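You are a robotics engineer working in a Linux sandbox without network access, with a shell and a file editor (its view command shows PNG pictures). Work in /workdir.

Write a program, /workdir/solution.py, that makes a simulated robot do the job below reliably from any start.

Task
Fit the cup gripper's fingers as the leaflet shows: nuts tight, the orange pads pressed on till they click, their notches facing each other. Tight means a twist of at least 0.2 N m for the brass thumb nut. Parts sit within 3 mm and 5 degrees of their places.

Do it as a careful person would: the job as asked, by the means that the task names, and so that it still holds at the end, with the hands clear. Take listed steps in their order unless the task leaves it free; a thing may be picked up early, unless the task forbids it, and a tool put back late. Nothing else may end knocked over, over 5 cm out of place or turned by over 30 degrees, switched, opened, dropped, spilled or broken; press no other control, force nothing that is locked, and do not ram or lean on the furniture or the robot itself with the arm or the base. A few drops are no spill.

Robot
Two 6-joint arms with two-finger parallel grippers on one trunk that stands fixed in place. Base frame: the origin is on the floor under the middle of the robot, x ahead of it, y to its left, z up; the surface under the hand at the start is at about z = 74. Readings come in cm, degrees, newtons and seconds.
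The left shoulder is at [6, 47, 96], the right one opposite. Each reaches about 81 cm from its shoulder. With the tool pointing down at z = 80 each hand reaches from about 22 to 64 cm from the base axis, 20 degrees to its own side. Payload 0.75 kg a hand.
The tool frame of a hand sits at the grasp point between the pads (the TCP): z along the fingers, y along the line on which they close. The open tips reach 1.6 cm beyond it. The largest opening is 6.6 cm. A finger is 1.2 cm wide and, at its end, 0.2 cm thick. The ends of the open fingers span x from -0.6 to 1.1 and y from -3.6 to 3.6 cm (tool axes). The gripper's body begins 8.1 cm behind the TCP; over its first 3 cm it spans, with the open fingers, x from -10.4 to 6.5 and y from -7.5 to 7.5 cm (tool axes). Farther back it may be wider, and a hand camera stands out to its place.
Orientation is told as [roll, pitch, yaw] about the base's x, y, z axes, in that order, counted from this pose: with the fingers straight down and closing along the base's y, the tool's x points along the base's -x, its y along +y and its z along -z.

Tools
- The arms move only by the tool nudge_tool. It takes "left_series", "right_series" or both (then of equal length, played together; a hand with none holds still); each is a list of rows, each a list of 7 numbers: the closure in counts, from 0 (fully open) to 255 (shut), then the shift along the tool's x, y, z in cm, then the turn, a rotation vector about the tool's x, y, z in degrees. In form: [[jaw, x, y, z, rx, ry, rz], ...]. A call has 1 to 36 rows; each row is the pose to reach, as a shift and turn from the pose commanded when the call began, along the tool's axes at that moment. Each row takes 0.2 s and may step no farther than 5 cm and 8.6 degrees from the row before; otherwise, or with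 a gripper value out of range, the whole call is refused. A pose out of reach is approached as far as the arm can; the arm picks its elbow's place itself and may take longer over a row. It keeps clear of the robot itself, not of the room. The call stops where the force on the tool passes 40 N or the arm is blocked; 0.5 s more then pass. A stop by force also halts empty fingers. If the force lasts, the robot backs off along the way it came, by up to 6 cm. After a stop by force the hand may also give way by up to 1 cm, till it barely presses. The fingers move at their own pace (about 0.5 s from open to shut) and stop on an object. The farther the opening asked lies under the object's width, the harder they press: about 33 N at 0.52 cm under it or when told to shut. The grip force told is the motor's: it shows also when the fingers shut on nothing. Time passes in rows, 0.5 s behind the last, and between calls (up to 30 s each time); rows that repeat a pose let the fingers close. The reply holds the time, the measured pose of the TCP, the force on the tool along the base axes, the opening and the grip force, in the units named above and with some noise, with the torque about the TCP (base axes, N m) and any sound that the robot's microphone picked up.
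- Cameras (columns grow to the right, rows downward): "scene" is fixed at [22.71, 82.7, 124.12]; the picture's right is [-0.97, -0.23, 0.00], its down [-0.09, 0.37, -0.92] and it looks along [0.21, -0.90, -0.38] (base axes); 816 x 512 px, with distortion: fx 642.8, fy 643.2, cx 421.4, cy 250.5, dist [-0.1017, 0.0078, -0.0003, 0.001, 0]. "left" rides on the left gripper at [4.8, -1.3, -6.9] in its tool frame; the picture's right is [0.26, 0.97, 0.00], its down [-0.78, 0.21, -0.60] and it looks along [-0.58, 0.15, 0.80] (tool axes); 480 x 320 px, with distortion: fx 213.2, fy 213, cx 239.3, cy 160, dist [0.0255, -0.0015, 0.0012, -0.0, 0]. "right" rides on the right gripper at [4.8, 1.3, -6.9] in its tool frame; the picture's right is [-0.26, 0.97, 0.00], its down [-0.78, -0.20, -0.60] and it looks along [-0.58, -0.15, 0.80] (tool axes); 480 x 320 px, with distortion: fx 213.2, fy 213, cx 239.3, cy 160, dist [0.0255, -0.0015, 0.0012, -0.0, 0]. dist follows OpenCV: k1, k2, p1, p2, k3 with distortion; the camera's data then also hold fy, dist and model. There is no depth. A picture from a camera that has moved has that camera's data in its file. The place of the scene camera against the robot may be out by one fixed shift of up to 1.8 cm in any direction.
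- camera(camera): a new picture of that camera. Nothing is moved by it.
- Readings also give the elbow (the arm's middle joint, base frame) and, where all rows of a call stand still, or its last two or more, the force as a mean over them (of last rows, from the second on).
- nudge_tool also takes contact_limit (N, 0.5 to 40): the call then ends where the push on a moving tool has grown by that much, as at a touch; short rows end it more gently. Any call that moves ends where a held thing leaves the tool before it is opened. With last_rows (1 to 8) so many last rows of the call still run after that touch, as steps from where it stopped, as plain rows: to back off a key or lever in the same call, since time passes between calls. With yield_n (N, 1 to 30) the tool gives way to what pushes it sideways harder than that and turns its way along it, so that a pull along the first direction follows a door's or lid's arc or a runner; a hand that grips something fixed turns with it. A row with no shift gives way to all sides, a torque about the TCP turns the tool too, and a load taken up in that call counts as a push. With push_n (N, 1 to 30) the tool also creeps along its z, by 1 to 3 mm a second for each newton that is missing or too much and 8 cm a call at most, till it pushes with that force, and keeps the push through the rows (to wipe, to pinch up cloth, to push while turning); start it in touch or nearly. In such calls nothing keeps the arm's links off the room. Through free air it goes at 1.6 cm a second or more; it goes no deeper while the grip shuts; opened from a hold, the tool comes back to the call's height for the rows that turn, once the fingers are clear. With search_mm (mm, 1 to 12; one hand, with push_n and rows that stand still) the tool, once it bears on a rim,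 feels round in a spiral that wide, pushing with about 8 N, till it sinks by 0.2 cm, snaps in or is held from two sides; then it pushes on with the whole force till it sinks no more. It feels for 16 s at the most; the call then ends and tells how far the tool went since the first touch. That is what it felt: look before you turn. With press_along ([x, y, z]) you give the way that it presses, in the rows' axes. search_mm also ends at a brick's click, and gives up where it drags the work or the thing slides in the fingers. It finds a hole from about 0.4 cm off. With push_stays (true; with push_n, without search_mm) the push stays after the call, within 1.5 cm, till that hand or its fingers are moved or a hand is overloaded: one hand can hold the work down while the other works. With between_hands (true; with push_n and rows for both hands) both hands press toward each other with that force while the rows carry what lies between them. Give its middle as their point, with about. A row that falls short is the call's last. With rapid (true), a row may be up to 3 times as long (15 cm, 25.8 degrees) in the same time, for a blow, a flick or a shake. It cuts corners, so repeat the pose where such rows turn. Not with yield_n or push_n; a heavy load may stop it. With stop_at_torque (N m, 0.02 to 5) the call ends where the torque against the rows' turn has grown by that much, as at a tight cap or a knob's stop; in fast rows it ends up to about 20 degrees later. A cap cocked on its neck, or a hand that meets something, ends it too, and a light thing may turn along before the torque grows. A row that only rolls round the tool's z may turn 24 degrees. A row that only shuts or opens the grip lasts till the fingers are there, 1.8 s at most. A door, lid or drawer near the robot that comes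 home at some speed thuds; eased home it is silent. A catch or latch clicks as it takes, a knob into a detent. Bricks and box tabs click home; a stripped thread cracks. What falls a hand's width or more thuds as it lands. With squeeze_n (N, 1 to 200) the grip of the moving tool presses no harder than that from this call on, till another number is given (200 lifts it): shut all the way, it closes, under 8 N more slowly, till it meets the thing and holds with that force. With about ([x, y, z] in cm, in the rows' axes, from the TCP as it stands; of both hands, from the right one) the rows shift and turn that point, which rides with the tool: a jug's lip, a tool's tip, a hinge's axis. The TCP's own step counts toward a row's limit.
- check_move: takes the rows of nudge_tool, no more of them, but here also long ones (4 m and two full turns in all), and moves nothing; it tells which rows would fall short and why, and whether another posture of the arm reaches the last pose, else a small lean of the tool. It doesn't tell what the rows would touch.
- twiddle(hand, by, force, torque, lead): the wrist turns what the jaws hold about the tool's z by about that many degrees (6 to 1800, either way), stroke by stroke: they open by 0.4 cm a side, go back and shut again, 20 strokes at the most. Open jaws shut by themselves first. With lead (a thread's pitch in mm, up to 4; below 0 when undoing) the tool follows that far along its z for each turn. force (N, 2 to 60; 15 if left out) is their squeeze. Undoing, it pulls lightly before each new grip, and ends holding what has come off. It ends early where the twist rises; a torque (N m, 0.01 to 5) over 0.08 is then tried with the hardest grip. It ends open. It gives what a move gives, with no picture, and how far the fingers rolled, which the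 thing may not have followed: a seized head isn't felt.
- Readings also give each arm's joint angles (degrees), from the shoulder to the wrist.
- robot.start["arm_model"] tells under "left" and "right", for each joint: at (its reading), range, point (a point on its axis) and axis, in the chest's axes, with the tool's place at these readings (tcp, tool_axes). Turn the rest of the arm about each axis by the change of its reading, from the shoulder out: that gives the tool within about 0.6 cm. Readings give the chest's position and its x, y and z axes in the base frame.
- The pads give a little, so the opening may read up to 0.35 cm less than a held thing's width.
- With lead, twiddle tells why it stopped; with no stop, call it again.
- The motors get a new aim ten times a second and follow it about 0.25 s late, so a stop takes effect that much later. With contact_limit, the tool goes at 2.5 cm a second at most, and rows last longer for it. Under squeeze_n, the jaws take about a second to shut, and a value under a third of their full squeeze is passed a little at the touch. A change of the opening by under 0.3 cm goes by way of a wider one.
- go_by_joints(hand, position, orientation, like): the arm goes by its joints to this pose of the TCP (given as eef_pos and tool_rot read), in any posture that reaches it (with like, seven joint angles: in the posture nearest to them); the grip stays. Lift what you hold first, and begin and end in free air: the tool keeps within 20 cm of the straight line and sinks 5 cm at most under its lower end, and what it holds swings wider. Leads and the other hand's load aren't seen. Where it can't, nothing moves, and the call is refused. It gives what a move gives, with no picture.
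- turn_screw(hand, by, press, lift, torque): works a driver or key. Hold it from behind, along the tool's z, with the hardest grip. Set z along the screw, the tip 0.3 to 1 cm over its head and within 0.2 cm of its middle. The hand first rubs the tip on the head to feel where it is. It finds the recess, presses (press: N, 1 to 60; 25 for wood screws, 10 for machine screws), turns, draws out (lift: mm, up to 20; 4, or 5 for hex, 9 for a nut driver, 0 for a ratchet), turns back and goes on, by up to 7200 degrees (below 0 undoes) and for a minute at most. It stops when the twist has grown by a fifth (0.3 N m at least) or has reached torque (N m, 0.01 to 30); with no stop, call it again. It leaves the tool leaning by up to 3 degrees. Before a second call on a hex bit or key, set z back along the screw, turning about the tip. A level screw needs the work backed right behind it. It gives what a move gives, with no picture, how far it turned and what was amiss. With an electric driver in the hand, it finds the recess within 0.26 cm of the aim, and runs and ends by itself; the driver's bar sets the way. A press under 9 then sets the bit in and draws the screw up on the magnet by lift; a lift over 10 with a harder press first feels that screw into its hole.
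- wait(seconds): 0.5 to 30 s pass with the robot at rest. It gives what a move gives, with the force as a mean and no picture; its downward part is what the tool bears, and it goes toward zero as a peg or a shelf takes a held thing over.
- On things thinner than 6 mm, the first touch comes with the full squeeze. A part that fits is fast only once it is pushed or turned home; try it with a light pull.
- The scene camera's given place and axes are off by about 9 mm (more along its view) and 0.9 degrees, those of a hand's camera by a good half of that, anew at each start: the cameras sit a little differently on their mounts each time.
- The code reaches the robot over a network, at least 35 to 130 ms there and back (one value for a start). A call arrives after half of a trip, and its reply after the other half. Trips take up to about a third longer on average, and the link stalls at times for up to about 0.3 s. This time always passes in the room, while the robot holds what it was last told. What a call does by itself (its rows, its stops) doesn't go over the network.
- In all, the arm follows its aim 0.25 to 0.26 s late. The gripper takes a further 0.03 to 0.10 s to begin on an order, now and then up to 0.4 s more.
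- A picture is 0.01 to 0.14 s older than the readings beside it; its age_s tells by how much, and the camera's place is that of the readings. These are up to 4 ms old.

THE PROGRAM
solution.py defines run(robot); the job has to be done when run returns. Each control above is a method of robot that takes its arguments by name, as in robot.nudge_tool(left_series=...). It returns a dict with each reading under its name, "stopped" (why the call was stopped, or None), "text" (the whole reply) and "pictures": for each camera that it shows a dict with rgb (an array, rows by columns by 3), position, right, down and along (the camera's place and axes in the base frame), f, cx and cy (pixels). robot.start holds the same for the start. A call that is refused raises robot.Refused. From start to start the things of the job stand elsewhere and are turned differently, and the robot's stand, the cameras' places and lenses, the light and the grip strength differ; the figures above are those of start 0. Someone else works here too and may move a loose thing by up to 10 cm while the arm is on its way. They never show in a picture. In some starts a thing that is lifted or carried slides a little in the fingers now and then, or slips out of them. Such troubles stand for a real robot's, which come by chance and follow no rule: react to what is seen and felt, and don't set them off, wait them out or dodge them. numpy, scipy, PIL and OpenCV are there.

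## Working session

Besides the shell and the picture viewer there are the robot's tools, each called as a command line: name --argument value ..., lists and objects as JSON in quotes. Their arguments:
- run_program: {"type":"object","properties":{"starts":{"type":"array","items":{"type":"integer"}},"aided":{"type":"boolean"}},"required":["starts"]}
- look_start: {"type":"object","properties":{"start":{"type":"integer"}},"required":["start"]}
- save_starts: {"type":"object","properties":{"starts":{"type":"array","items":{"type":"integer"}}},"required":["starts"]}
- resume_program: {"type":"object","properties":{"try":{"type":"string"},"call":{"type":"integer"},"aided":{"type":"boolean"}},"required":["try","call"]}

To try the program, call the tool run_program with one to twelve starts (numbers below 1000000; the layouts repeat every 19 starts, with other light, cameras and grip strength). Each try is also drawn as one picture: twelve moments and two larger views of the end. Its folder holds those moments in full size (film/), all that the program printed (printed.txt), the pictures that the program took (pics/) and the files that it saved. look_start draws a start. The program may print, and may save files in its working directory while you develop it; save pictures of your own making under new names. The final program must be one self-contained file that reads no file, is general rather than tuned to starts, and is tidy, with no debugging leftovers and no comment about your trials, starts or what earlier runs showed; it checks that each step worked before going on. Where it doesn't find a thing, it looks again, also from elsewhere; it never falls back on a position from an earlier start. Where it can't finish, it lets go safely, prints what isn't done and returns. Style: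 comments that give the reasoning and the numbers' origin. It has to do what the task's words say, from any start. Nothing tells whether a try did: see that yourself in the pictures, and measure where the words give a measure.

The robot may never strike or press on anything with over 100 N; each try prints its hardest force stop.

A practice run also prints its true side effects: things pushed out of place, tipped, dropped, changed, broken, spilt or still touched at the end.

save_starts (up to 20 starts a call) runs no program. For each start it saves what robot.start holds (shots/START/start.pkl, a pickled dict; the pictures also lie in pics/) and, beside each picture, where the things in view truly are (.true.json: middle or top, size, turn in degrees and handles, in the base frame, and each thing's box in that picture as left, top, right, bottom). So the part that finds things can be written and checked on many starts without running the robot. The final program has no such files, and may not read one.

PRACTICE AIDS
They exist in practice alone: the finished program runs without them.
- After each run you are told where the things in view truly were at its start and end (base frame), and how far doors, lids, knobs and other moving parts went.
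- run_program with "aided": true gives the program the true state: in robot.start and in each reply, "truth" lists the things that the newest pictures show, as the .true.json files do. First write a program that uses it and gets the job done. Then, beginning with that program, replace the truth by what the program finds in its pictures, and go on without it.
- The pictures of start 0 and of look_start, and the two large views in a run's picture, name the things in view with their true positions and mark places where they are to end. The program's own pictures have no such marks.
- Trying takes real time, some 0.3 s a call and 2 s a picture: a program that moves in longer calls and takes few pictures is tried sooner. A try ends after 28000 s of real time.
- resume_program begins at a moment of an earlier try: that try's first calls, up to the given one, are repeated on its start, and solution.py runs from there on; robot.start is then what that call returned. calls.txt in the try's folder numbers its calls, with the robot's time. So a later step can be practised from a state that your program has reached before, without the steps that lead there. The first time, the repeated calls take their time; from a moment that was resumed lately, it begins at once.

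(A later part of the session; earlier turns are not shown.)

```bash
cd /workdir && ls . src dev runs && wc -l src/*.py dev/*.py && cat src/a_geometry.py src/b_models.py
```

```text
.:
__pycache__
dev
pics
runs
shots
solution.py
src
start0

dev:
ba1.py
ba2.py
build.sh
carve.py
dim.json
err1.py
fit0.py
fits2.pkl
hand1.py
hooks.py
kin0.py
kin1.py
lib.py
mock.py
mont.py
play1.py
play2.py
play3.py
plot.py
t_chroma.py
t_ekf.py
t_find0.py
t_leaf.py
vis0.py
x_survey.py
xbase.py
zoom.py

runs:
002_start16
003_start16
004_start2
005_start1
005_start8
006_start6
006_start7
006_start8
007_start27
007_start6
007_start8

src:
a_geometry.py
b_models.py
c_vision.py
d_search.py
e_arm.py
f_cell.py
   196 src/a_geometry.py
   177 src/b_models.py
   349 src/c_vision.py
    91 src/d_search.py
    87 src/e_arm.py
   178 src/f_cell.py
    51 dev/ba1.py
    57 dev/ba2.py
    22 dev/carve.py
    36 dev/err1.py
    35 dev/fit0.py
    39 dev/hand1.py
    63 dev/hooks.py
    59 dev/kin0.py
    21 dev/kin1.py
    34 dev/lib.py
    21 dev/mock.py
    17 dev/mont.py
    13 dev/play1.py
    18 dev/play2.py
    51 dev/play3.py
    15 dev/plot.py
     7 dev/t_chroma.py
    13 dev/t_ekf.py
    15 dev/t_find0.py
    17 dev/t_leaf.py
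   120 dev/vis0.py
    15 dev/x_survey.py
    32 dev/xbase.py
    18 dev/zoom.py
  1867 total
"""Fits a cup gripper's dowels, fingers, thumb nuts and pads in the leaflet's order.

The joints are soft and their readings are degrees off, so the program calibrates itself as it
goes: it fits edge models of all things to its pictures, and one Kalman filter holds the things'
poses together with the errors of arms and cameras. Grips and ways are planned on that map, and
each step is checked in a new picture. Units are cm and radians; poses are 4x4 frames.
"""
import functools
import itertools

import cv2
import numpy as np
from scipy.spatial import ConvexHull, cKDTree
from scipy.spatial.transform import Rotation

DEG = np.pi / 180
X, Y, Z = 0, 1, 2
UP = np.array([0.0, 0.0, 1.0])
TABLE = 74.0  # from the task; the map is tied to it, and the arms' heights are calibrated to suit


# ------------------------------------------------------------------------------------- geometry

def shift(x=0.0, y=0.0, z=0.0):
    """Translations; like spin, it takes arrays and then returns a stack of frames."""
    pose = np.zeros(np.broadcast(x, y, z).shape + (4, 4)) + np.eye(4)
    pose[..., 0, 3], pose[..., 1, 3], pose[..., 2, 3] = x, y, z
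    return pose


def spin(axis, angle):
    pose = np.zeros(np.shape(angle) + (4, 4)) + np.eye(4)
    j, k = (axis + 1) % 3, (axis + 2) % 3
    pose[..., j, j] = pose[..., k, k] = np.cos(angle)
    pose[..., k, j], pose[..., j, k] = np.sin(angle), -np.sin(angle)
    return pose


def invert(pose):
    back = np.zeros(pose.shape) + np.eye(4)
    back[..., :3, :3] = np.swapaxes(pose[..., :3, :3], -1, -2)
    back[..., :3, 3:] = -back[..., :3, :3] @ pose[..., :3, 3:]
    return back


def rotate(pose, vectors):
    return np.asarray(vectors, float) @ np.swapaxes(pose[..., :3, :3], -1, -2)


def place(pose, points):
    """Points (n, 3) taken through a frame, or through each frame of a stack."""
    return rotate(pose, points) + pose[..., None, :3, 3]


def twist(six):
    """The frame of a shift and a rotation vector."""
    six = np.asarray(six, float)
    pose = shift(six[..., 0], six[..., 1], six[..., 2])
    pose[..., :3, :3] = Rotation.from_rotvec(six[..., 3:]).as_matrix()
    return pose


def untwist(pose):
    return np.concatenate([pose[..., :3, 3], Rotation.from_matrix(pose[..., :3, :3]).as_rotvec()], -1)


def adjoint(pose):
    """Turns a small twist in the frame's axes into the same motion in its parent's axes."""
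    out = np.kron(np.eye(2), pose[:3, :3])
    out[:3, 3:] = np.cross(pose[:3, 3], pose[:3, :3].T).T
    return out


def length(vectors):
    return np.linalg.norm(vectors, axis=-1)


def unit(vectors):
    return vectors / (length(vectors)[..., None] + 1e-12)


def spaced(a, b, step):
    """Points from a to b, both included, at most a step apart."""
    a, b = np.asarray(a, float), np.asarray(b, float)
    return np.linspace(a, b, int(np.ceil(length(b - a) / step)) + 1)


def rectangle(x0, x1, y0, y1, z):
    return [(x0, y0, z), (x1, y0, z), (x1, y1, z), (x0, y1, z)]


def circle(x, y, z, radius, count):
    angle = np.arange(count) * 2 * np.pi / count
    return np.c_[x + radius * np.cos(angle), y + radius * np.sin(angle), np.full(count, z)]


class Shape:
    """A thing as convex solids, for clearance and hiding, and as the edges that a camera sees."""

    def __init__(self):
        self.planes, self.corners, self.barrels = [], [], []
        self.wire = np.zeros((0, 3))  # points along the solids' edges
        self.ends, self.edge_ids = np.zeros((0, 2, 3)), np.zeros(0, int)

    def solid(self, bottom, top):
        """The hull of two outlines with as many corners each."""
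        corners = np.array([*bottom, *top], float)
        self.corners.append(corners)
        self.planes.append(np.unique(ConvexHull(corners).equations.round(5), axis=0))
        wire = [spaced(a, b, 0.6) for a, b in self.sides(bottom, top)]
        self.wire = np.unique(np.vstack([self.wire, *wire]).round(3), axis=0)
        return self

    @staticmethod
    def sides(bottom, top):
        return [*zip(bottom, np.roll(bottom, 1, 0)), *zip(top, np.roll(top, 1, 0)), *zip(bottom, top)]

    def curve(self, points):
        """One edge, kept as short pieces."""
        self.ends = np.vstack([self.ends, np.stack([points[:-1], points[1:]], 1)])
        self.edge_ids = np.r_[self.edge_ids, np.full(len(points) - 1, len(self.edge_ids))]
        return self

    def lines(self, pairs):
        for a, b in pairs:
            self.curve(spaced(a, b, max(0.12, length(np.subtract(b, a)) / 60))[1:-1])
        return self

    def ring(self, x, y, z, radius):
        points = circle(x, y, z, radius, max(20, int(40 * radius)))
        return self.curve(np.vstack([points, points[:1]]))

    def box(self, x0, x1, y0, y1, z0, z1, edges=True):
        bottom, top = rectangle(x0, x1, y0, y1, z0), rectangle(x0, x1, y0, y1, z1)
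        return self.solid(bottom, top).lines(self.sides(bottom, top) if edges else [])

    def barrel(self, x, y, z0, z1, radius, edges=True):
        if edges:
            self.barrels.append((x, y, z0, z1, radius))
        return self.solid(circle(x, y, z0, radius, 12), circle(x, y, z1, radius, 12))

    def middle(self):
        return (self.wire.min(0) + self.wire.max(0)) / 2

    def radius(self):
        return length(self.wire - self.middle).max()

    def distance(self, points):
        """How far points lie outside (a little less near corners); negative inside."""
        return np.min([(points @ p[:, :3].T + p[:, 3]).max(-1) for p in self.planes], axis=0)

    def entry(self, eye, rays, grow=0.0):
        """The multiple of each ray at which it first enters the shape; infinite for a miss."""
        first = np.full(len(rays), np.inf)
        for planes in self.planes:
            slope = planes[:, :3] @ rays.T + 1e-12
            t = (grow - planes[:, :3] @ eye - planes[:, 3])[:, None] / slope
            enter, leave = np.where(slope < 0, t, 0).max(0), np.where(slope > 0, t, np.inf).min(0)
            first = np.where(enter < leave, np.minimum(first, enter), first)
        return first

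    def hides(self, eye, points, grow=-0.02, short=0.05):
        """Whether the shape, grown a little, stands before the points by more than short."""
        return self.entry(eye, points - eye, grow) < 1 - short / length(points - eye)

    def outline(self, eye, pitch):
        """Points, directions and numbers of the edges seen from eye, about pitch (an angle) apart."""
        ends, ids = [self.ends], [self.edge_ids]
        for x, y, z0, z1, radius in self.barrels:
            bearing = np.arctan2(eye[1] - y, eye[0] - x)
            graze = np.arccos(radius / max(radius, np.hypot(eye[0] - x, eye[1] - y)))
            for angle in (bearing - graze, bearing + graze):
                side = (x + radius * np.cos(angle), y + radius * np.sin(angle))
                points = spaced((*side, z0 + 0.1), (*side, z1 - 0.1), 0.12)
                ids.append(np.full(len(points) - 1, sum(map(len, ends))))
                ends.append(np.stack([points[:-1], points[1:]], 1))
        ends, ids = np.vstack(ends), np.concatenate(ids)
        steps = np.cumsum(length(unit(ends[:, 1] - eye) - unit(ends[:, 0] - eye))) // pitch
        keep = np.flatnonzero(np.diff(steps, prepend=0))
        keep = keep[~self.hides(eye, ends[keep].mean(1))] if self.planes else keep
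        return ends[keep].mean(1), unit(ends[keep, 1] - ends[keep, 0]), ids[keep]


def clearance(shape, poses, other, other_pose, enough=4.0):
    """The gap between a shape at each of the poses and another one, counted up to enough."""
    between = invert(other_pose) @ poses
    gap = np.full(len(poses), enough)
    near = other.distance(place(between, [shape.middle]))[:, 0] < shape.radius + enough
    if near.any():
        gap[near] = np.minimum(other.distance(place(between[near], shape.wire)).min(1),
                               shape.distance(place(invert(between[near]), other.wire)).min(1))
    return np.minimum(gap, enough)


# ---------------------------------------------------------------------------- models of the things
# All sizes were measured by fitting these models to close pictures from many sides. Each origin
# is the middle of the underside, with z up.

JAW_TOP, HOLE_Y, STUD_Y, STUD_TOP = 9.95, 6.2, 11.0, 13.3  # the body; its rail runs along y
HOLE_DEPTH = 2.0
FOOT, POST_X, POST_TOP, FINGER_TOP = 1.15, -4.17, 6.53, 8.0  # the finger; its post is at -x
DOWEL_HOLE_X, STUD_HOLE_X = -1.57, 3.23
DOWEL_LENGTH, NUT_HEIGHT, PAD_HEIGHT = 4.4, 1.6, 3.0


def body_shape():
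    shape = Shape().box(-5.5, 5.5, -8.0, 8.0, 0.0, 0.6).barrel(0, 0, 0.6, 3.3, 4.2, edges=False)
    shape.box(-3.53, 3.53, -5.89, 5.89, 3.3, 6.43).box(-2.73, 2.73, -13.13, 13.13, 6.43, 8.4)
    for side in (1, -1):
        shape.box(-1.79, 1.79, side * 2.42, side * 12.69, 8.4, JAW_TOP)
        shape.ring(0, side * HOLE_Y, JAW_TOP, 0.63).barrel(0, side * STUD_Y, JAW_TOP, STUD_TOP, 0.38)
    return shape


def finger_shape():
    profile = [(-4.85, 0), (4.85, 0), (4.85, FOOT), (-3.49, FOOT), (-3.49, POST_TOP), (-4.85, POST_TOP)]
    shape = Shape().lines(Shape.sides(*[[(x, y, z) for x, z in profile] for y in (-1.6, 1.6)]))
    shape.box(-4.85, 4.85, -1.6, 1.6, 0, FOOT, edges=False)
    shape.box(-4.85, -3.49, -1.6, 1.6, 0, POST_TOP, edges=False)
    shape.box(-4.55, -3.77, -1.0, 1.0, POST_TOP, 7.73)  # the tang, up to its chamfer
    shape.solid(rectangle(-4.55, -3.77, -1.0, 1.0, 7.73), rectangle(-4.35, -3.97, -0.8, 0.8, FINGER_TOP))
    return shape.ring(DOWEL_HOLE_X, 0, FOOT, 0.63).ring(STUD_HOLE_X, 0, FOOT, 0.47)


def pad_shape():
    """The notch is at -x."""
    half = [(-0.61, 0), (-1.5, 1.41), (-1.5, 1.7), (1.5, 1.7)]
    profile = half + [(x, -y) for x, y in half[:0:-1]]
    shape = Shape().lines(Shape.sides(*[[(x, y, z) for x, y in profile] for z in (0, PAD_HEIGHT)]))
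    for side in (1, -1):
        shape.solid(*[[(x, side * y, z) for x, y in half + [(1.5, 0)]] for z in (0, PAD_HEIGHT)])
    return shape


def nut_shape():
    shape = Shape().barrel(0, 0, 0, NUT_HEIGHT, 1.31)
    for z in (0, NUT_HEIGHT):
        shape.ring(0, 0, z, 1.31).ring(0, 0, z, 0.45)
    return shape


def dowel_shape():
    """Its rims are drawn half way up the chamfers, where the outline shows."""
    shape = Shape().barrel(0, 0, 0, DOWEL_LENGTH, 0.58)
    return shape.ring(0, 0, 0.04, 0.57).ring(0, 0, DOWEL_LENGTH - 0.02, 0.55)


def block_shape():
    return Shape().box(-5.0, 5.0, -2.2, 2.2, 0, 2.2).ring(-2.8, 0, 2.2, 0.69).ring(2.8, 0, 2.2, 0.69)


def leaflet_shape():
    """A board that leans back along x from its foot, with the room of its stand behind it."""
    face = [(0, -21.08, 0.3), (0, 21.08, 0.3), (14.93, 21.08, 26.5), (14.93, -21.08, 26.5)]
    shape = Shape().lines(zip(face, np.roll(face, 1, 0)))
    return shape.solid(face, [(15.2, y, z) for _, y, z in face])


SHAPES = {"body": body_shape(), "leaflet": leaflet_shape(), "block": block_shape(), "finger": finger_shape(),
          "pad": pad_shape(), "nut": nut_shape(), "dowel": dowel_shape()}
ROUND = ("dowel", "nut")  # alike from all sides, and either way up

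# Points well inside each kind, where its colour must show from any side.
CORES = {"body": [(0, 0, 5)] + [(0, y, 8.4) for y in (-11, -7, -3, 3, 7, 11)],
         "leaflet": [(x, y, 1.76 * x) for x in (3, 9) for y in (0, -19, 19)],
         "block": [(x, y, 1.1) for x in (0, -4, 4) for y in (0, -1.2, 1.2)],
         "finger": [(x, 0, 0.6) for x in (0.8, -3.5, 4.2)] + [(POST_X, 0, z) for z in (2.5, 4.2, 6)],
         "pad": [(0.4, y, z) for y in (0, -1, 1) for z in (1.5, 0.6, 2.4)],
         "nut": [(0.8, 0, 0.8), (-0.8, 0, 0.8), (0, 0.8, 0.8), (0, -0.8, 0.8)],
         "dowel": [(0, 0, z) for z in (2.2, 0.6, 1.4, 3.0, 3.8)]}


def rests(kind):
    """The ways a kind can lie on a table at height 0, upright first, its first core over the origin."""
    tips = {"dowel": [(Y, 90)], "nut": [(Y, 90)], "pad": [(X, 90), (X, -90), (Y, 90), (Y, -90), (X, 180)],
            "finger": [(X, 90), (X, -90), (Y, -90), (Y, 142.2)]}  # the last stands on tang and toe
    turned = [spin(axis, angle * DEG) for axis, angle in [(X, 0)] + tips.get(kind, [])]
    return [shift(*-place(pose, CORES[kind])[0, :2], -place(pose, SHAPES[kind].wire)[:, 2].min() * (i > 0)) @ pose
            for i, pose in enumerate(turned)]


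# The robot's hand in the tool frame. A finger's tip is 0.97 wide, with its middle 0.29 off the TCP.
TIP_Z, TIP_X, FULL_OPENING = 1.63, 0.29, 6.6


@functools.lru_cache(None)
def jaws_shape(opening):
    shape, gap = Shape(), opening / 2
    for side in (1, -1):
        tip = rectangle(-0.2, 0.77, side * (gap - 0.02), side * (gap + 0.24), TIP_Z)
        waist = rectangle(-2.22, 2.1, side * (gap + 0.55), side * (gap + 2.65), -4.0)
        root = rectangle(-2.8, 2.6, side * (gap + 0.55), side * (gap + 3.0), -8.1)
        shape.solid(tip, waist).solid(waist, root)
    return shape


def palm_shape():
    """Slide, housing, camera and motor; the task gives the outer bounds."""
    shape = Shape()
    for box in ((-2.8, 2.8, -7.5, 7.5, -11.5, -8.1), (-10.4, 0, -2.4, 2.4, -13.5, -8.4),
                (3.8, 6.5, -2.5, 2.5, -11.0, -6.5), (-3.2, 3.2, -3.2, 3.2, -23.0, -11.0)):
        shape.box(*box, edges=False)
    return shape


def open_jaws_outline():
    """The three edges of each open finger that its own camera sees against the background."""
    shape, gap = Shape(), FULL_OPENING / 2
    near, far = np.array([0.771, gap - 0.017, TIP_Z]), np.array([-0.194, gap - 0.017, TIP_Z])
    edges = ((near, far, 0.85), (far, np.array([-2.223, gap + 0.546, -4.0]), 0.9),
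             (near + (0, 0.255, 0), np.array([1.709, gap + 2.216, -3.0]), 0.75))
    for a, b, part in edges:
        for side in (1, -1):
            shape.lines([(a * (1, side, 1), (a + part * (b - a)) * (1, side, 1))])
    return shape


PALM, OPEN_JAWS = palm_shape(), open_jaws_outline()


def jaws(opening):
    return jaws_shape(round(float(opening) * 20) / 20)


# ---------------------------------------------------------------------------- the arms' geometry
# Link lengths as in robot.start["arm_model"]. The six moving joints are counted alike for both
# arms: swing, shoulder, elbow, forearm roll, wrist bend and tool roll.

UPPER_ARM, FOREARM, HAND = (5.96, 0.0, 30.0), 30.0, 19.975
# Some degrees inside the joints' ranges, and clear of the stretched elbow and straight wrist.
JOINT_LOW = np.array([-170, -100, 30, -165, 12, -168]) * DEG
JOINT_HIGH = np.array([170, 67, 170, 165, 122, 168]) * DEG


def links(joints):
    """The frames at the six joints and of the tool, counted from the shoulder."""
    q = np.moveaxis(np.asarray(joints), -1, 0)
    steps = (spin(Z, q[0]), spin(Y, q[1]), shift(*UPPER_ARM) @ spin(Y, q[2]),
             shift(z=FOREARM) @ spin(Z, q[3]), spin(Y, q[4]), spin(Z, q[5]), shift(z=HAND))
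    return list(itertools.accumulate(steps, np.matmul))


def joints_for(tool):
    """The inverse of links, elbow up. Out of reach the elbow comes out stretched."""
    wrist = tool[..., :3, 3] - HAND * tool[..., :3, 2]
    span, upper, crook = length(wrist), length(UPPER_ARM), np.arctan2(UPPER_ARM[0], UPPER_ARM[2])
    swing = np.arctan2(wrist[..., 1], wrist[..., 0])
    rise = np.arccos(np.clip((upper ** 2 + span ** 2 - FOREARM ** 2) / (2 * upper * span), -1, 1))
    shoulder = np.arccos(wrist[..., 2] / span) - rise - crook
    elbow = np.arccos(np.clip((span ** 2 - upper ** 2 - FOREARM ** 2) / (2 * upper * FOREARM), -1, 1)) + crook
    rest = invert(spin(Z, swing) @ spin(Y, shoulder + elbow)) @ tool
    return np.stack([swing, shoulder, elbow, np.arctan2(rest[..., 1, 2], rest[..., 0, 2]),
                     np.arccos(rest[..., 2, 2].clip(-1, 1)), np.arctan2(rest[..., 2, 1], -rest[..., 2, 0])], -1)


def joint_twists(joints):
    """Columns: the twist, at the shoulder, of a turn of each joint."""
    frames = links(joints)
    return np.array([adjoint(frame)[:, 3 + axis] for frame, axis in zip(frames, (Z, Y, Y, Z, Y, Z))]).T


def within_reach(joints):
    return ((joints > JOINT_LOW) & (joints < JOINT_HIGH)).all(-1)


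def tool_reading(reply, hand):
    pose = shift(*reply[hand + "_eef_pos"])
    pose[:3, :3] = Rotation.from_euler("xyz", reply[hand + "_tool_rot"], degrees=True).as_matrix()
    return pose @ spin(Y, np.pi)
```

```bash
cd /workdir && cat src/c_vision.py src/d_search.py
```

```text
# ------------------------------------------------------------------------------------- pictures

class Picture:
    """One picture, with the camera's pose as read and, once it is fitted, as it truly was."""

    SLANTS = 8  # edge directions that are told apart

    def __init__(self, camera, data):
        self.camera = camera
        self.rgb = cv2.GaussianBlur(np.array(data["rgb"], np.float32), (0, 0), 0.6)
        # Brightness, greenness and yellowness. Steel mirrors the mat and differs from it mostly in
        # greenness, which shadows hardly change, so that counts 3.5-fold.
        self.image = cv2.transform(self.rgb, np.array([[0.58, 0.58, 0.58], [-2.45, 3.5, -1.05], [0.7, 0, -0.7]]))
        self.size = np.array(self.image.shape[1::-1])
        self.focal = np.array([data["f"], data.get("fy", data["f"])])
        self.centre = np.array([data["cx"], data["cy"]])
        self.distortion = np.array(data.get("dist", np.zeros(5)), float)
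        self.read = shift(*data["position"])
        axes = np.array([data["right"], data["down"], data["along"]]).T
        self.read[:3, :3] = Rotation.from_matrix(axes).as_matrix()
        self.pose = self.read
        self.joints = None  # of the arm that carries the camera
        self.robot_parts = []  # (shape, pose in the camera's frame) of what the robot hides
        self.edges = self.edge_maps()

    def project(self, points):
        """Pixels of points given in the camera's frame (OpenCV's lens model)."""
        depth = np.maximum(points[..., 2], 1e-3)
        x, y = (points[..., 0] / depth).clip(-2, 2), (points[..., 1] / depth).clip(-2, 2)
        (k1, k2, p1, p2), r2 = self.distortion[:4], x * x + y * y
        radial = 1 + r2 * (k1 + k2 * r2)
        return np.stack([x * radial + 2 * p1 * x * y + p2 * (r2 + 2 * x * x),
                         y * radial + 2 * p2 * x * y + p1 * (r2 + 2 * y * y)], -1) * self.focal + self.centre

    def contains(self, pixels):
        return ((pixels > 3) & (pixels < self.size - 4)).all(-1)

    def index(self, pixels):
        whole = (pixels + 0.5).astype(int).clip(0, self.size - 1)
        return whole[..., 1], whole[..., 0]

    def slant(self, across):
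        return np.round(np.arctan2(across[..., 1], across[..., 0]) / np.pi * self.SLANTS).astype(int) % self.SLANTS

    def normals(self, points, directions):
        along = unit(self.project(points + 0.01 * directions) - self.project(points))
        return along[..., ::-1] * (1, -1)

    def edge_maps(self):
        """For each direction, how clearly (0 to 1) an edge runs that way; 6 grey levels a pixel give a half."""
        gx, gy = (cv2.Sobel(self.image, -1, dx, 1 - dx, scale=1 / 8) for dx in (1, 0))
        xx, xy, yy = (cv2.transform(a * b, np.ones((1, 3))) for a, b in ((gx, gx), (gx, gy), (gy, gy)))
        angles = np.arange(self.SLANTS) * np.pi / self.SLANTS
        across = np.sqrt(np.abs([xx * c * c + 2 * xy * c * s + yy * s * s for c, s in
                                 zip(np.cos(angles), np.sin(angles))]), dtype=np.float32)
        clear = np.maximum(across - 1.2 * np.roll(across, self.SLANTS // 2, 0) - 1.5, 0)
        return clear / (clear + 6)

    def tint(self, kind):
        """Where the picture has the kind's colour. Log ratios red/green and green/blue are -0.2, 0.13
        on the mat, 0.0, 0.06 on steel, 0.2, 1.25 on brass and 0.6, 1.0 on the pads."""
        red, green, blue = cv2.split(np.log(self.rgb + 1))
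        warm, yellow = red - green, green - blue
        if kind == "pad":
            return (warm > 0.42) & (yellow > 0.45)
        if kind == "nut":
            return (warm > 0.0) & (warm < 0.42) & (yellow > 0.55)
        mat = np.median(warm[(warm < -0.12) & (yellow > 0.03)][::7].tolist() + [-0.2])
        return (warm > mat + 0.055) & (warm < 0.2) & (yellow < 0.35)

    def depths(self, blockers):
        """For each pixel, how far the view is free of the (shape, pose in the camera's frame) pairs."""
        grid = np.mgrid[:self.size[1]:4, :self.size[0]:4][::-1].reshape(2, -1).T + 1.5
        lens = np.array([[self.focal[0], 0, self.centre[0]], [0, self.focal[1], self.centre[1]], [0, 0, 1]])
        rays = np.c_[cv2.undistortPoints(grid[:, None].copy(), lens, self.distortion)[:, 0], np.ones(len(grid))]
        depth = np.full(len(grid), 200.0)
        for shape, pose in blockers:
            back = invert(pose)
            depth = np.minimum(depth, shape.entry(back[:3, 3], rotate(back, rays), 0.1))
        return np.float32(depth).reshape(-(-self.size[1] // 4), -1).repeat(4, 0).repeat(4, 1)

    def nearest_edges(self, pixels, normals, reach, shiny):
        """The way along each normal to the likeliest edge (NaN for none), and that edge's contrast."""
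        steps = np.arange(-reach - 1, reach + 1.01, 0.5)
        line = pixels[:, None] + steps[:, None] * normals[:, None]
        profile = sum(cv2.remap(self.image, np.float32(line + k * normals[:, None, ::-1] * (1, -1)), None,
                                cv2.INTER_LINEAR, borderMode=cv2.BORDER_REPLICATE) for k in (-1, 0, 1)) / 3
        profile[..., 0] *= 0.35 if shiny else 1  # highlights make false edges
        slope = length(profile[:, 2:] - profile[:, :-2]) / np.sqrt(3)
        before, here, after, steps = slope[:, :-2], slope[:, 1:-1], slope[:, 2:], steps[2:-2]
        peak = (here >= before) & (here > after) & (here > 3.0)  # the grain gives up to 3 grey levels
        best = np.arange(len(here)), (peak * np.sqrt(here) * np.exp(-0.5 * (steps / (0.6 * reach)) ** 2)).argmax(1)
        fine = 0.25 * (before - after)[best] / np.minimum((before - 2 * here + after)[best], -1e-6)
        return np.where(peak[best], steps[best[1]] + fine, np.nan), here[best]


class Fit:
    """A shape fitted to the edges of one picture, starting from an expected pose and its spread."""

    def __init__(self, picture, shape, expected, spread, blockers):
        self.picture, self.shape, self.expected, self.blockers = picture, shape, expected, blockers
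        self.spread, self.offset = spread, np.zeros(6)
        self.count = self.match = 0
        self.sample()
        if self.count >= 8:
            self.blur = np.sqrt(np.einsum("ij,jk,ik->i", self.slopes, spread, self.slopes).mean())
            if self.blur > 1.5:
                self.rough_search()
            for reach in (3.5, 2.5, 2.0):
                if self.sample() >= 8:
                    self.refine(reach)

    @property
    def pose(self):
        return self.expected @ twist(self.offset)

    def sample(self):
        """Picks edge points 3 pixels apart that nothing hides, and how the pose moves them."""
        picture, pose = self.picture, self.pose
        points, directions, ids = self.shape.outline(invert(pose)[:3, 3], 3 / picture.focal[0])
        seen = place(pose, points)
        keep = np.flatnonzero(picture.contains(picture.project(seen)))
        for shape, where in self.blockers:
            back = invert(where)
            keep = keep[~shape.hides(back[:3, 3], place(back, seen[keep]), grow=0.08, short=0.3)]
        self.points, self.ids, self.count, self.match = points[keep], ids[keep], len(keep), 0
        self.pixels = picture.project(seen[keep])
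        self.normals = picture.normals(seen[keep], rotate(pose, directions[keep]))
        moved = picture.project(place(pose @ twist(1e-4 * np.eye(6)), self.points))
        self.slopes = ((moved - self.pixels) * self.normals).sum(-1).T / 1e-4
        return self.count

    def rough_search(self):
        """Draws poses from the spread and closes in on those whose edges lie on the picture's."""
        picture, every = self.picture, slice(None, None, self.count // 150 + 1)
        points, slants = self.points[every], picture.slant(self.normals[every])
        low = (self.pixels.min(0) - 4 * self.blur - 12).astype(int).clip(0)
        high = (self.pixels.max(0) + 4 * self.blur + 12).astype(int).clip(None, picture.size)
        maps = picture.edges[:, low[1]:high[1], low[0]:high[0]]
        maps = [m - cv2.blur(m, (21, 21)) for m in maps]  # clutter counts for nothing
        random, spread = np.random.default_rng(0), 2 * self.spread
        for width in np.geomspace(np.clip(self.blur / 3, 1.2, 4), 1, 4 if self.blur < 5 else 8):
            soft = np.array([cv2.GaussianBlur(m, (0, 0), width) for m in maps])
            tries = random.multivariate_normal(self.offset, spread, 500 if self.blur < 5 else 2000, check_valid="ignore")
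            pixels = picture.project(place(self.expected @ twist(tries), points))
            column, row = np.moveaxis((pixels - low + 0.5).astype(int).clip(0, high - low - 1), -1, 0)
            best = tries[np.argsort(-soft[slants, row, column].sum(1))[:30]]
            self.offset, spread = best[:4].mean(0), 1.3 * np.cov(best.T)

    def refine(self, reach):
        """One robust least-squares step. Shading shifts a whole edge by some 0.35 pixels, so an edge
        counts as two measurements at most; edges that crowd each other are easily mistaken."""
        gaps, contrast = self.picture.nearest_edges(self.pixels, self.normals, reach, self.shape is SHAPES["dowel"])
        found, gaps = np.isfinite(gaps), np.nan_to_num(gaps)
        weights = found * contrast / (contrast + 8) / np.maximum(np.bincount(self.ids)[self.ids] / 2, 2) / 0.35 ** 2
        pairs = cKDTree(self.pixels).query_pairs(3.5, output_type="ndarray")
        a, b = pairs.T
        crowded = (self.ids[a] != self.ids[b]) & (abs((self.normals[a] * self.normals[b]).sum(1)) > 0.9)
        weights[pairs[crowded].ravel()] *= 0.2
        wanted = gaps + self.slopes @ self.offset
        for _ in range(6):
            robust = weights / (1 + ((wanted - self.slopes @ self.offset) / (reach / 4)) ** 2)
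            self.information = self.slopes.T @ (self.slopes * robust[:, None])
            self.offset = self.spread @ np.linalg.solve(np.eye(6) + self.information @ self.spread,
                                                        self.slopes.T @ (robust * wanted))
        left = wanted - self.slopes @ self.offset
        self.pull = self.slopes.T @ (robust * left)
        self.surprise = np.sqrt(abs(self.offset @ self.pull))  # in standard deviations of the spread
        self.hits = found & (abs(left) < 1.0)
        self.match = self.hits.mean()


# -------------------------------------------------------------------------------------- the map

class Thing:
    def __init__(self, kind):
        self.kind, self.shape = kind, SHAPES[kind]
        self.holder = None  # the hand that carries it; its pose is then kept in the tool frame
        self.fitted = False
        self.sight = None  # True or False where the last picture showed it, or showed it missing


class Map:
    """Poses of things, cameras and arms in one Kalman filter. Each entry has six error terms.

    A hand camera truly is at base * links(readings + offsets) * sway * mount. Base, offsets and
    mount are fixed for a start. Sway is the little that they leave, and fades as the arm moves.
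    """

    SWAY = np.r_[[0.05] * 3, [0.12 * DEG] * 3]

    def __init__(self, start):
        self.frames, self.slots, self.spread, self.things = {}, {}, np.zeros((0, 0)), []
        self.shoulders, self.mounts, self.offsets, self.last_tool = {}, {}, {}, {}
        # The spreads are the task's figures for cameras and readings, taken a little wide.
        self.enter("scene", Picture("scene", start["pictures"]["scene"]).read, [1.2, 1.2, 1.5] + [1.0 * DEG] * 3)
        for hand in ("left", "right"):
            self.shoulders[hand] = shift(*np.add(start["chest position"], start["arm_model"][hand]["point"][1]))
            self.mounts[hand] = invert(tool_reading(start, hand)) @ Picture(hand, start["pictures"][hand]).read
            self.offsets[hand], self.last_tool[hand] = np.zeros(6), np.eye(4)
            self.enter((hand, "base"), self.shoulders[hand], [0.5] * 3 + [0.3 * DEG] * 3)
            self.enter((hand, "offsets"), None, np.array([0.8, 0.8, 0.8, 1.2, 2.5, 3.5]) * DEG)
            self.enter((hand, "sway"), np.eye(4), self.SWAY)
            self.enter((hand, "mount"), self.mounts[hand], [0.35, 0.35, 0.6] + [0.35 * DEG] * 3)

    def enter(self, key, pose, deviations):
        """Sets an entry, unrelated to all others."""
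        if key not in self.slots:
            self.slots[key] = slice(len(self.spread), len(self.spread) + 6)
            self.spread = np.pad(self.spread, (0, 6))
        slot = self.slots[key]
        self.frames[key] = pose
        self.spread[slot] = self.spread[:, slot] = 0
        self.spread[slot, slot] = np.diag(np.square(deviations))

    def loosen(self, thing, slide, rise, tilt, turn):
        """Admits that a thing may have moved: sideways, up, and about level and upright axes."""
        pose = self.pose(thing)
        axes = adjoint(invert(pose) @ shift(*place(pose, [thing.shape.middle])[0]))
        if thing.kind in ROUND:
            axes[5] = 0
        slot = self.slots[thing]
        self.spread[slot, slot] += axes @ np.diag(np.square([slide, slide, rise, tilt, tilt, turn])) @ axes.T

    def put(self, thing, pose, *looseness):
        if thing not in self.things:
            self.things.append(thing)
        thing.holder = None
        self.enter(thing, pose, np.zeros(6))
        self.loosen(thing, *looseness)

    def tool(self, hand, joints):
        return self.frames[hand, "base"] @ links(joints + self.offsets[hand])[-1] @ self.frames[hand, "sway"]

    def joints(self, hand, tools):
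        """The joint readings at which the tool truly has these poses."""
        from_base = invert(self.frames[hand, "base"]) @ tools @ invert(self.frames[hand, "sway"])
        return joints_for(from_base) - self.offsets[hand]

    def pose(self, thing):
        return self.last_tool[thing.holder] @ self.frames[thing] if thing.holder else self.frames[thing]

    def camera(self, picture):
        hand = picture.camera
        return self.frames[hand] if hand == "scene" else self.tool(hand, picture.joints) @ self.frames[hand, "mount"]

    def moved(self, hand, joints):
        """Takes note of an arm's move: its sway is another one after some 15 cm or 40 degrees."""
        way = untwist(invert(self.last_tool[hand]) @ self.tool(hand, joints))
        keep, slot = np.exp(-length(way[:3]) / 15 - length(way[3:]) / (40 * DEG)), self.slots[hand, "sway"]
        self.frames[hand, "sway"] = twist(keep * untwist(self.frames[hand, "sway"]))
        self.spread[slot] *= keep
        self.spread[:, slot] *= keep
        self.spread[slot, slot] += np.diag((1 - keep ** 2) * self.SWAY ** 2)
        self.last_tool[hand] = self.tool(hand, joints)

    def effect(self, key, pose):
        """The twist that the error terms give an entry which stands at this pose."""
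        out = np.zeros((6, len(self.spread)))
        out[:, self.slots[key]] = adjoint(pose)
        return out

    def tool_effect(self, hand, joints):
        base = self.frames[hand, "base"]
        out = self.effect((hand, "base"), base) + self.effect((hand, "sway"), self.tool(hand, joints))
        out[:, self.slots[hand, "offsets"]] = adjoint(base) @ joint_twists(joints + self.offsets[hand])
        return out

    def in_view(self, picture, thing):
        """A thing's pose in a camera's frame (for None, the tool's), and how the error terms move it."""
        hand = picture.camera
        if thing is None or thing.holder == hand:
            mount = self.frames[hand, "mount"]
            pose = np.eye(4) if thing is None else self.frames[thing]
            effect = (0 if thing is None else self.effect(thing, pose)) - self.effect((hand, "mount"), mount)
            return invert(mount) @ pose, adjoint(invert(pose)) @ effect
        camera, pose = self.camera(picture), self.frames[thing]
        effect = self.effect(thing, pose) - self.effect(hand if hand == "scene" else (hand, "mount"), camera)
        if hand != "scene":
            effect -= self.tool_effect(hand, picture.joints)
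        return invert(camera) @ pose, adjoint(invert(pose)) @ effect

    def hand_over(self, thing, hand, joints):
        """A thing goes into a hand's frame when it is gripped, and out of it when it is let go."""
        sign, tool, pose = (1 if thing.holder else -1), self.tool(hand, joints), self.pose(thing)
        change = np.eye(len(self.spread))
        change[self.slots[thing]] += sign * adjoint(invert(pose)) @ self.tool_effect(hand, joints)
        self.spread = change @ self.spread @ change.T
        self.frames[thing], thing.holder = (pose, None) if thing.holder else (invert(tool) @ pose, hand)

    def fit(self, picture, thing):
        expected, effect = self.in_view(picture, thing)
        spread = effect @ self.spread @ effect.T
        if thing is None:
            return Fit(picture, OPEN_JAWS, expected, spread, [])
        others = [other for other in self.things if other is not thing and other.holder in (None, picture.camera)]
        back = invert(self.camera(picture))
        blockers = picture.robot_parts + [(other.shape, back @ self.pose(other)) for other in others]
        return Fit(picture, thing.shape, expected, spread, blockers)

    def absorb(self, fit, thing):
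        """The filter's update, made twice over since the first errors are large."""
        total = np.zeros(len(self.spread))
        for _ in range(2):
            pose, effect = self.in_view(fit.picture, thing)
            gain = self.spread @ effect.T @ np.linalg.inv(np.eye(6) + fit.information @ effect @ self.spread @ effect.T)
            step = gain @ (fit.pull - fit.information @ (untwist(invert(fit.pose) @ pose) - effect @ total)) - total
            total += step
            for key, slot in self.slots.items():
                if self.frames[key] is None:
                    self.offsets[key[0]] = self.offsets[key[0]] + step[slot]
                else:
                    self.frames[key] = self.frames[key] @ twist(step[slot])
        self.spread -= gain @ fit.information @ effect @ self.spread
        self.spread = (self.spread + self.spread.T) / 2
        if fit.picture.joints is not None:
            self.last_tool[fit.picture.camera] = self.tool(fit.picture.camera, fit.picture.joints)

    def study(self, camera, data, opening=None):
        """Fits all that is known to a new picture, large things first, and returns the picture."""
        picture = Picture(camera, data)
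        if camera != "scene":
            picture.joints = joints_for(invert(self.shoulders[camera]) @ picture.read @ invert(self.mounts[camera]))
            self.moved(camera, picture.joints)
            if opening > FULL_OPENING - 0.1:  # the open fingers show where the camera sits on the hand
                fit = self.fit(picture, None)
                if fit.match > 0.6 and fit.surprise < 6:
                    self.absorb(fit, None)
            picture.robot_parts = [(jaws(opening), invert(self.frames[camera, "mount"]))]
        for thing in sorted(self.things, key=lambda thing: list(SHAPES).index(thing.kind)):
            self.check(picture, thing)
        picture.pose = self.camera(picture)
        return picture

    def check(self, picture, thing):
        """Takes a thing's fit if it is good; a poor one in plain view means that the thing is gone."""
        thing.sight = None
        if thing.holder not in (None, picture.camera):
            return
        fit = self.fit(picture, thing)
        if fit.count < 8 or fit.blur > fit.count / 3:  # too little shows to be told from its surroundings
            return
        if fit.match > 0.5 and fit.surprise < 5:
            self.absorb(fit, thing)
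            thing.sight = True
        elif fit.count > 20:
            thing.sight = False


# ------------------------------------------------------------------------- searching in pictures

@functools.lru_cache(None)
def aspect(kind, bearing, elevation):
    """48 edge points and directions of a kind as seen from one side, given in steps of 15 degrees."""
    shape = SHAPES[kind]
    way = (spin(Z, bearing * 15 * DEG) @ spin(Y, -elevation * 15 * DEG))[:3, 0]
    points, directions, _ = shape.outline(shape.middle + way * (25 + 2 * shape.radius), shape.radius / 1500)
    chosen = np.linspace(0, len(points) - 1, 48).astype(int)
    return np.stack([points[chosen], directions[chosen]])


class Search:
    """Scores poses of one kind by colour and edges in several pictures at once. What is printed on
    the leaflet, or lines up by chance, fails in the views from other sides."""

    def __init__(self, kind, pictures, known):
        self.kind, self.known, self.views = kind, known, []
        for picture in pictures:
            back = invert(picture.pose)
            depth = picture.depths(picture.robot_parts + [(shape, back @ pose) for shape, pose in known])
            if kind != "body":  # broad dark patches are the robot
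                dark = np.uint8(picture.rgb.max(2) < 60)
                depth[cv2.morphologyEx(dark, cv2.MORPH_OPEN, np.ones((15, 15))) > 0] = 0
            self.views.append((picture, back, depth, picture.tint(kind)))

    @staticmethod
    def sights(picture, depth, points):
        """Pixel indices of points, and their weights: none if hidden, less if small in the picture."""
        pixels = picture.project(points)
        at = picture.index(pixels)
        seen = picture.contains(pixels) & (points[..., 2] > 1) & (points[..., 2] < depth[at])
        return at, seen * np.minimum(picture.focal[0] / 7 / np.maximum(points[..., 2], 1), 1)

    def colour(self, poses, cores):
        total, weight = 0, 0.15 * len(cores)
        for picture, back, depth, tint in self.views:
            at, seen = self.sights(picture, depth, place(back @ poses, cores))
            total, weight = total + (tint[at] * seen).sum(1), weight + seen.sum(1)
        return total / weight

    def edges(self, poses, slack):
        """The mean clearness of the edges, each of which may lie slack pixels off."""
        total, weight = 0, 24  # half a view's worth of doubt
        for picture, back, depth, _ in self.views:
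            maps = np.array([cv2.dilate(m, np.ones((2 * slack + 1,) * 2)) for m in picture.edges]) if slack else picture.edges
            seen_as = back @ poses
            eye = unit(invert(seen_as)[:, :3, 3] - SHAPES[self.kind].middle)
            sides = np.round(np.c_[np.arctan2(eye[:, 1], eye[:, 0]), np.arcsin(eye[:, 2])] / (15 * DEG)).astype(int)
            _, first, which = np.unique(sides @ (100, 1), return_index=True, return_inverse=True)
            table = np.array([aspect(self.kind, *sides[i].tolist()) for i in first])[which]
            points = place(seen_as, table[:, 0])
            at, seen = self.sights(picture, depth, points)
            slants = picture.slant(picture.normals(points, rotate(seen_as, table[:, 1])))
            total, weight = total + (maps[(slants, *at)] * seen).sum(1), weight + seen.sum(1)
        return total / weight

    def best(self, spots, rest):
        """The best score and pose of a kind lying one way on any of the spots, turned anyhow."""
        cores, random = CORES[self.kind], np.random.default_rng(0)
        spots = spots[self.colour(shift(*spots.T) @ rest, cores[:1]) > 0.45]
        plain = self.kind in ROUND and rest[2, 2] > 0.9
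        turns = np.zeros(1) if plain else np.arange(0, 360, 10) * DEG
        tries = np.c_[spots.repeat(len(turns), 0), np.tile(turns, len(spots))]

        def poses(tries):
            return shift(*tries[:, :3].T) @ spin(Z, tries[:, 3]) @ rest

        def top(tries, measure, count):
            scores = np.concatenate([measure(poses(tries[i:i + 20000])) for i in range(0, len(tries), 20000)])
            return tries[np.argsort(-scores)[:count]], scores.max()

        def merit(slack):
            return lambda poses: self.edges(poses, slack) * self.colour(poses, cores) * self.free(poses)

        if not len(tries):
            return 0.0, None
        colours = np.concatenate([self.colour(poses(tries[i:i + 20000]), cores) for i in range(0, len(tries), 20000)])
        tries = tries[colours >= 0.8 * colours.max()]
        tries, score = top(tries, merit(2), 30)
        for slack, step, count in ((1, 0.3, 10), (0, 0.15, 4), (0, 0.06, 1)):
            jitter = random.normal(0, step, (1200 // len(tries), len(tries), 4)) * (1, 1, 0, 0 if plain else 0.25)
            tries, score = top(np.vstack([tries, *(tries + jitter)]), merit(slack), count)
        return score, poses(tries)[0]

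    def free(self, poses):
        """Whether the poses leave the known things their room."""
        cores = place(poses, CORES[self.kind])
        return np.all([shape.distance(place(invert(pose), cores)).min(1) > 0.3 for shape, pose in self.known], axis=0)
```

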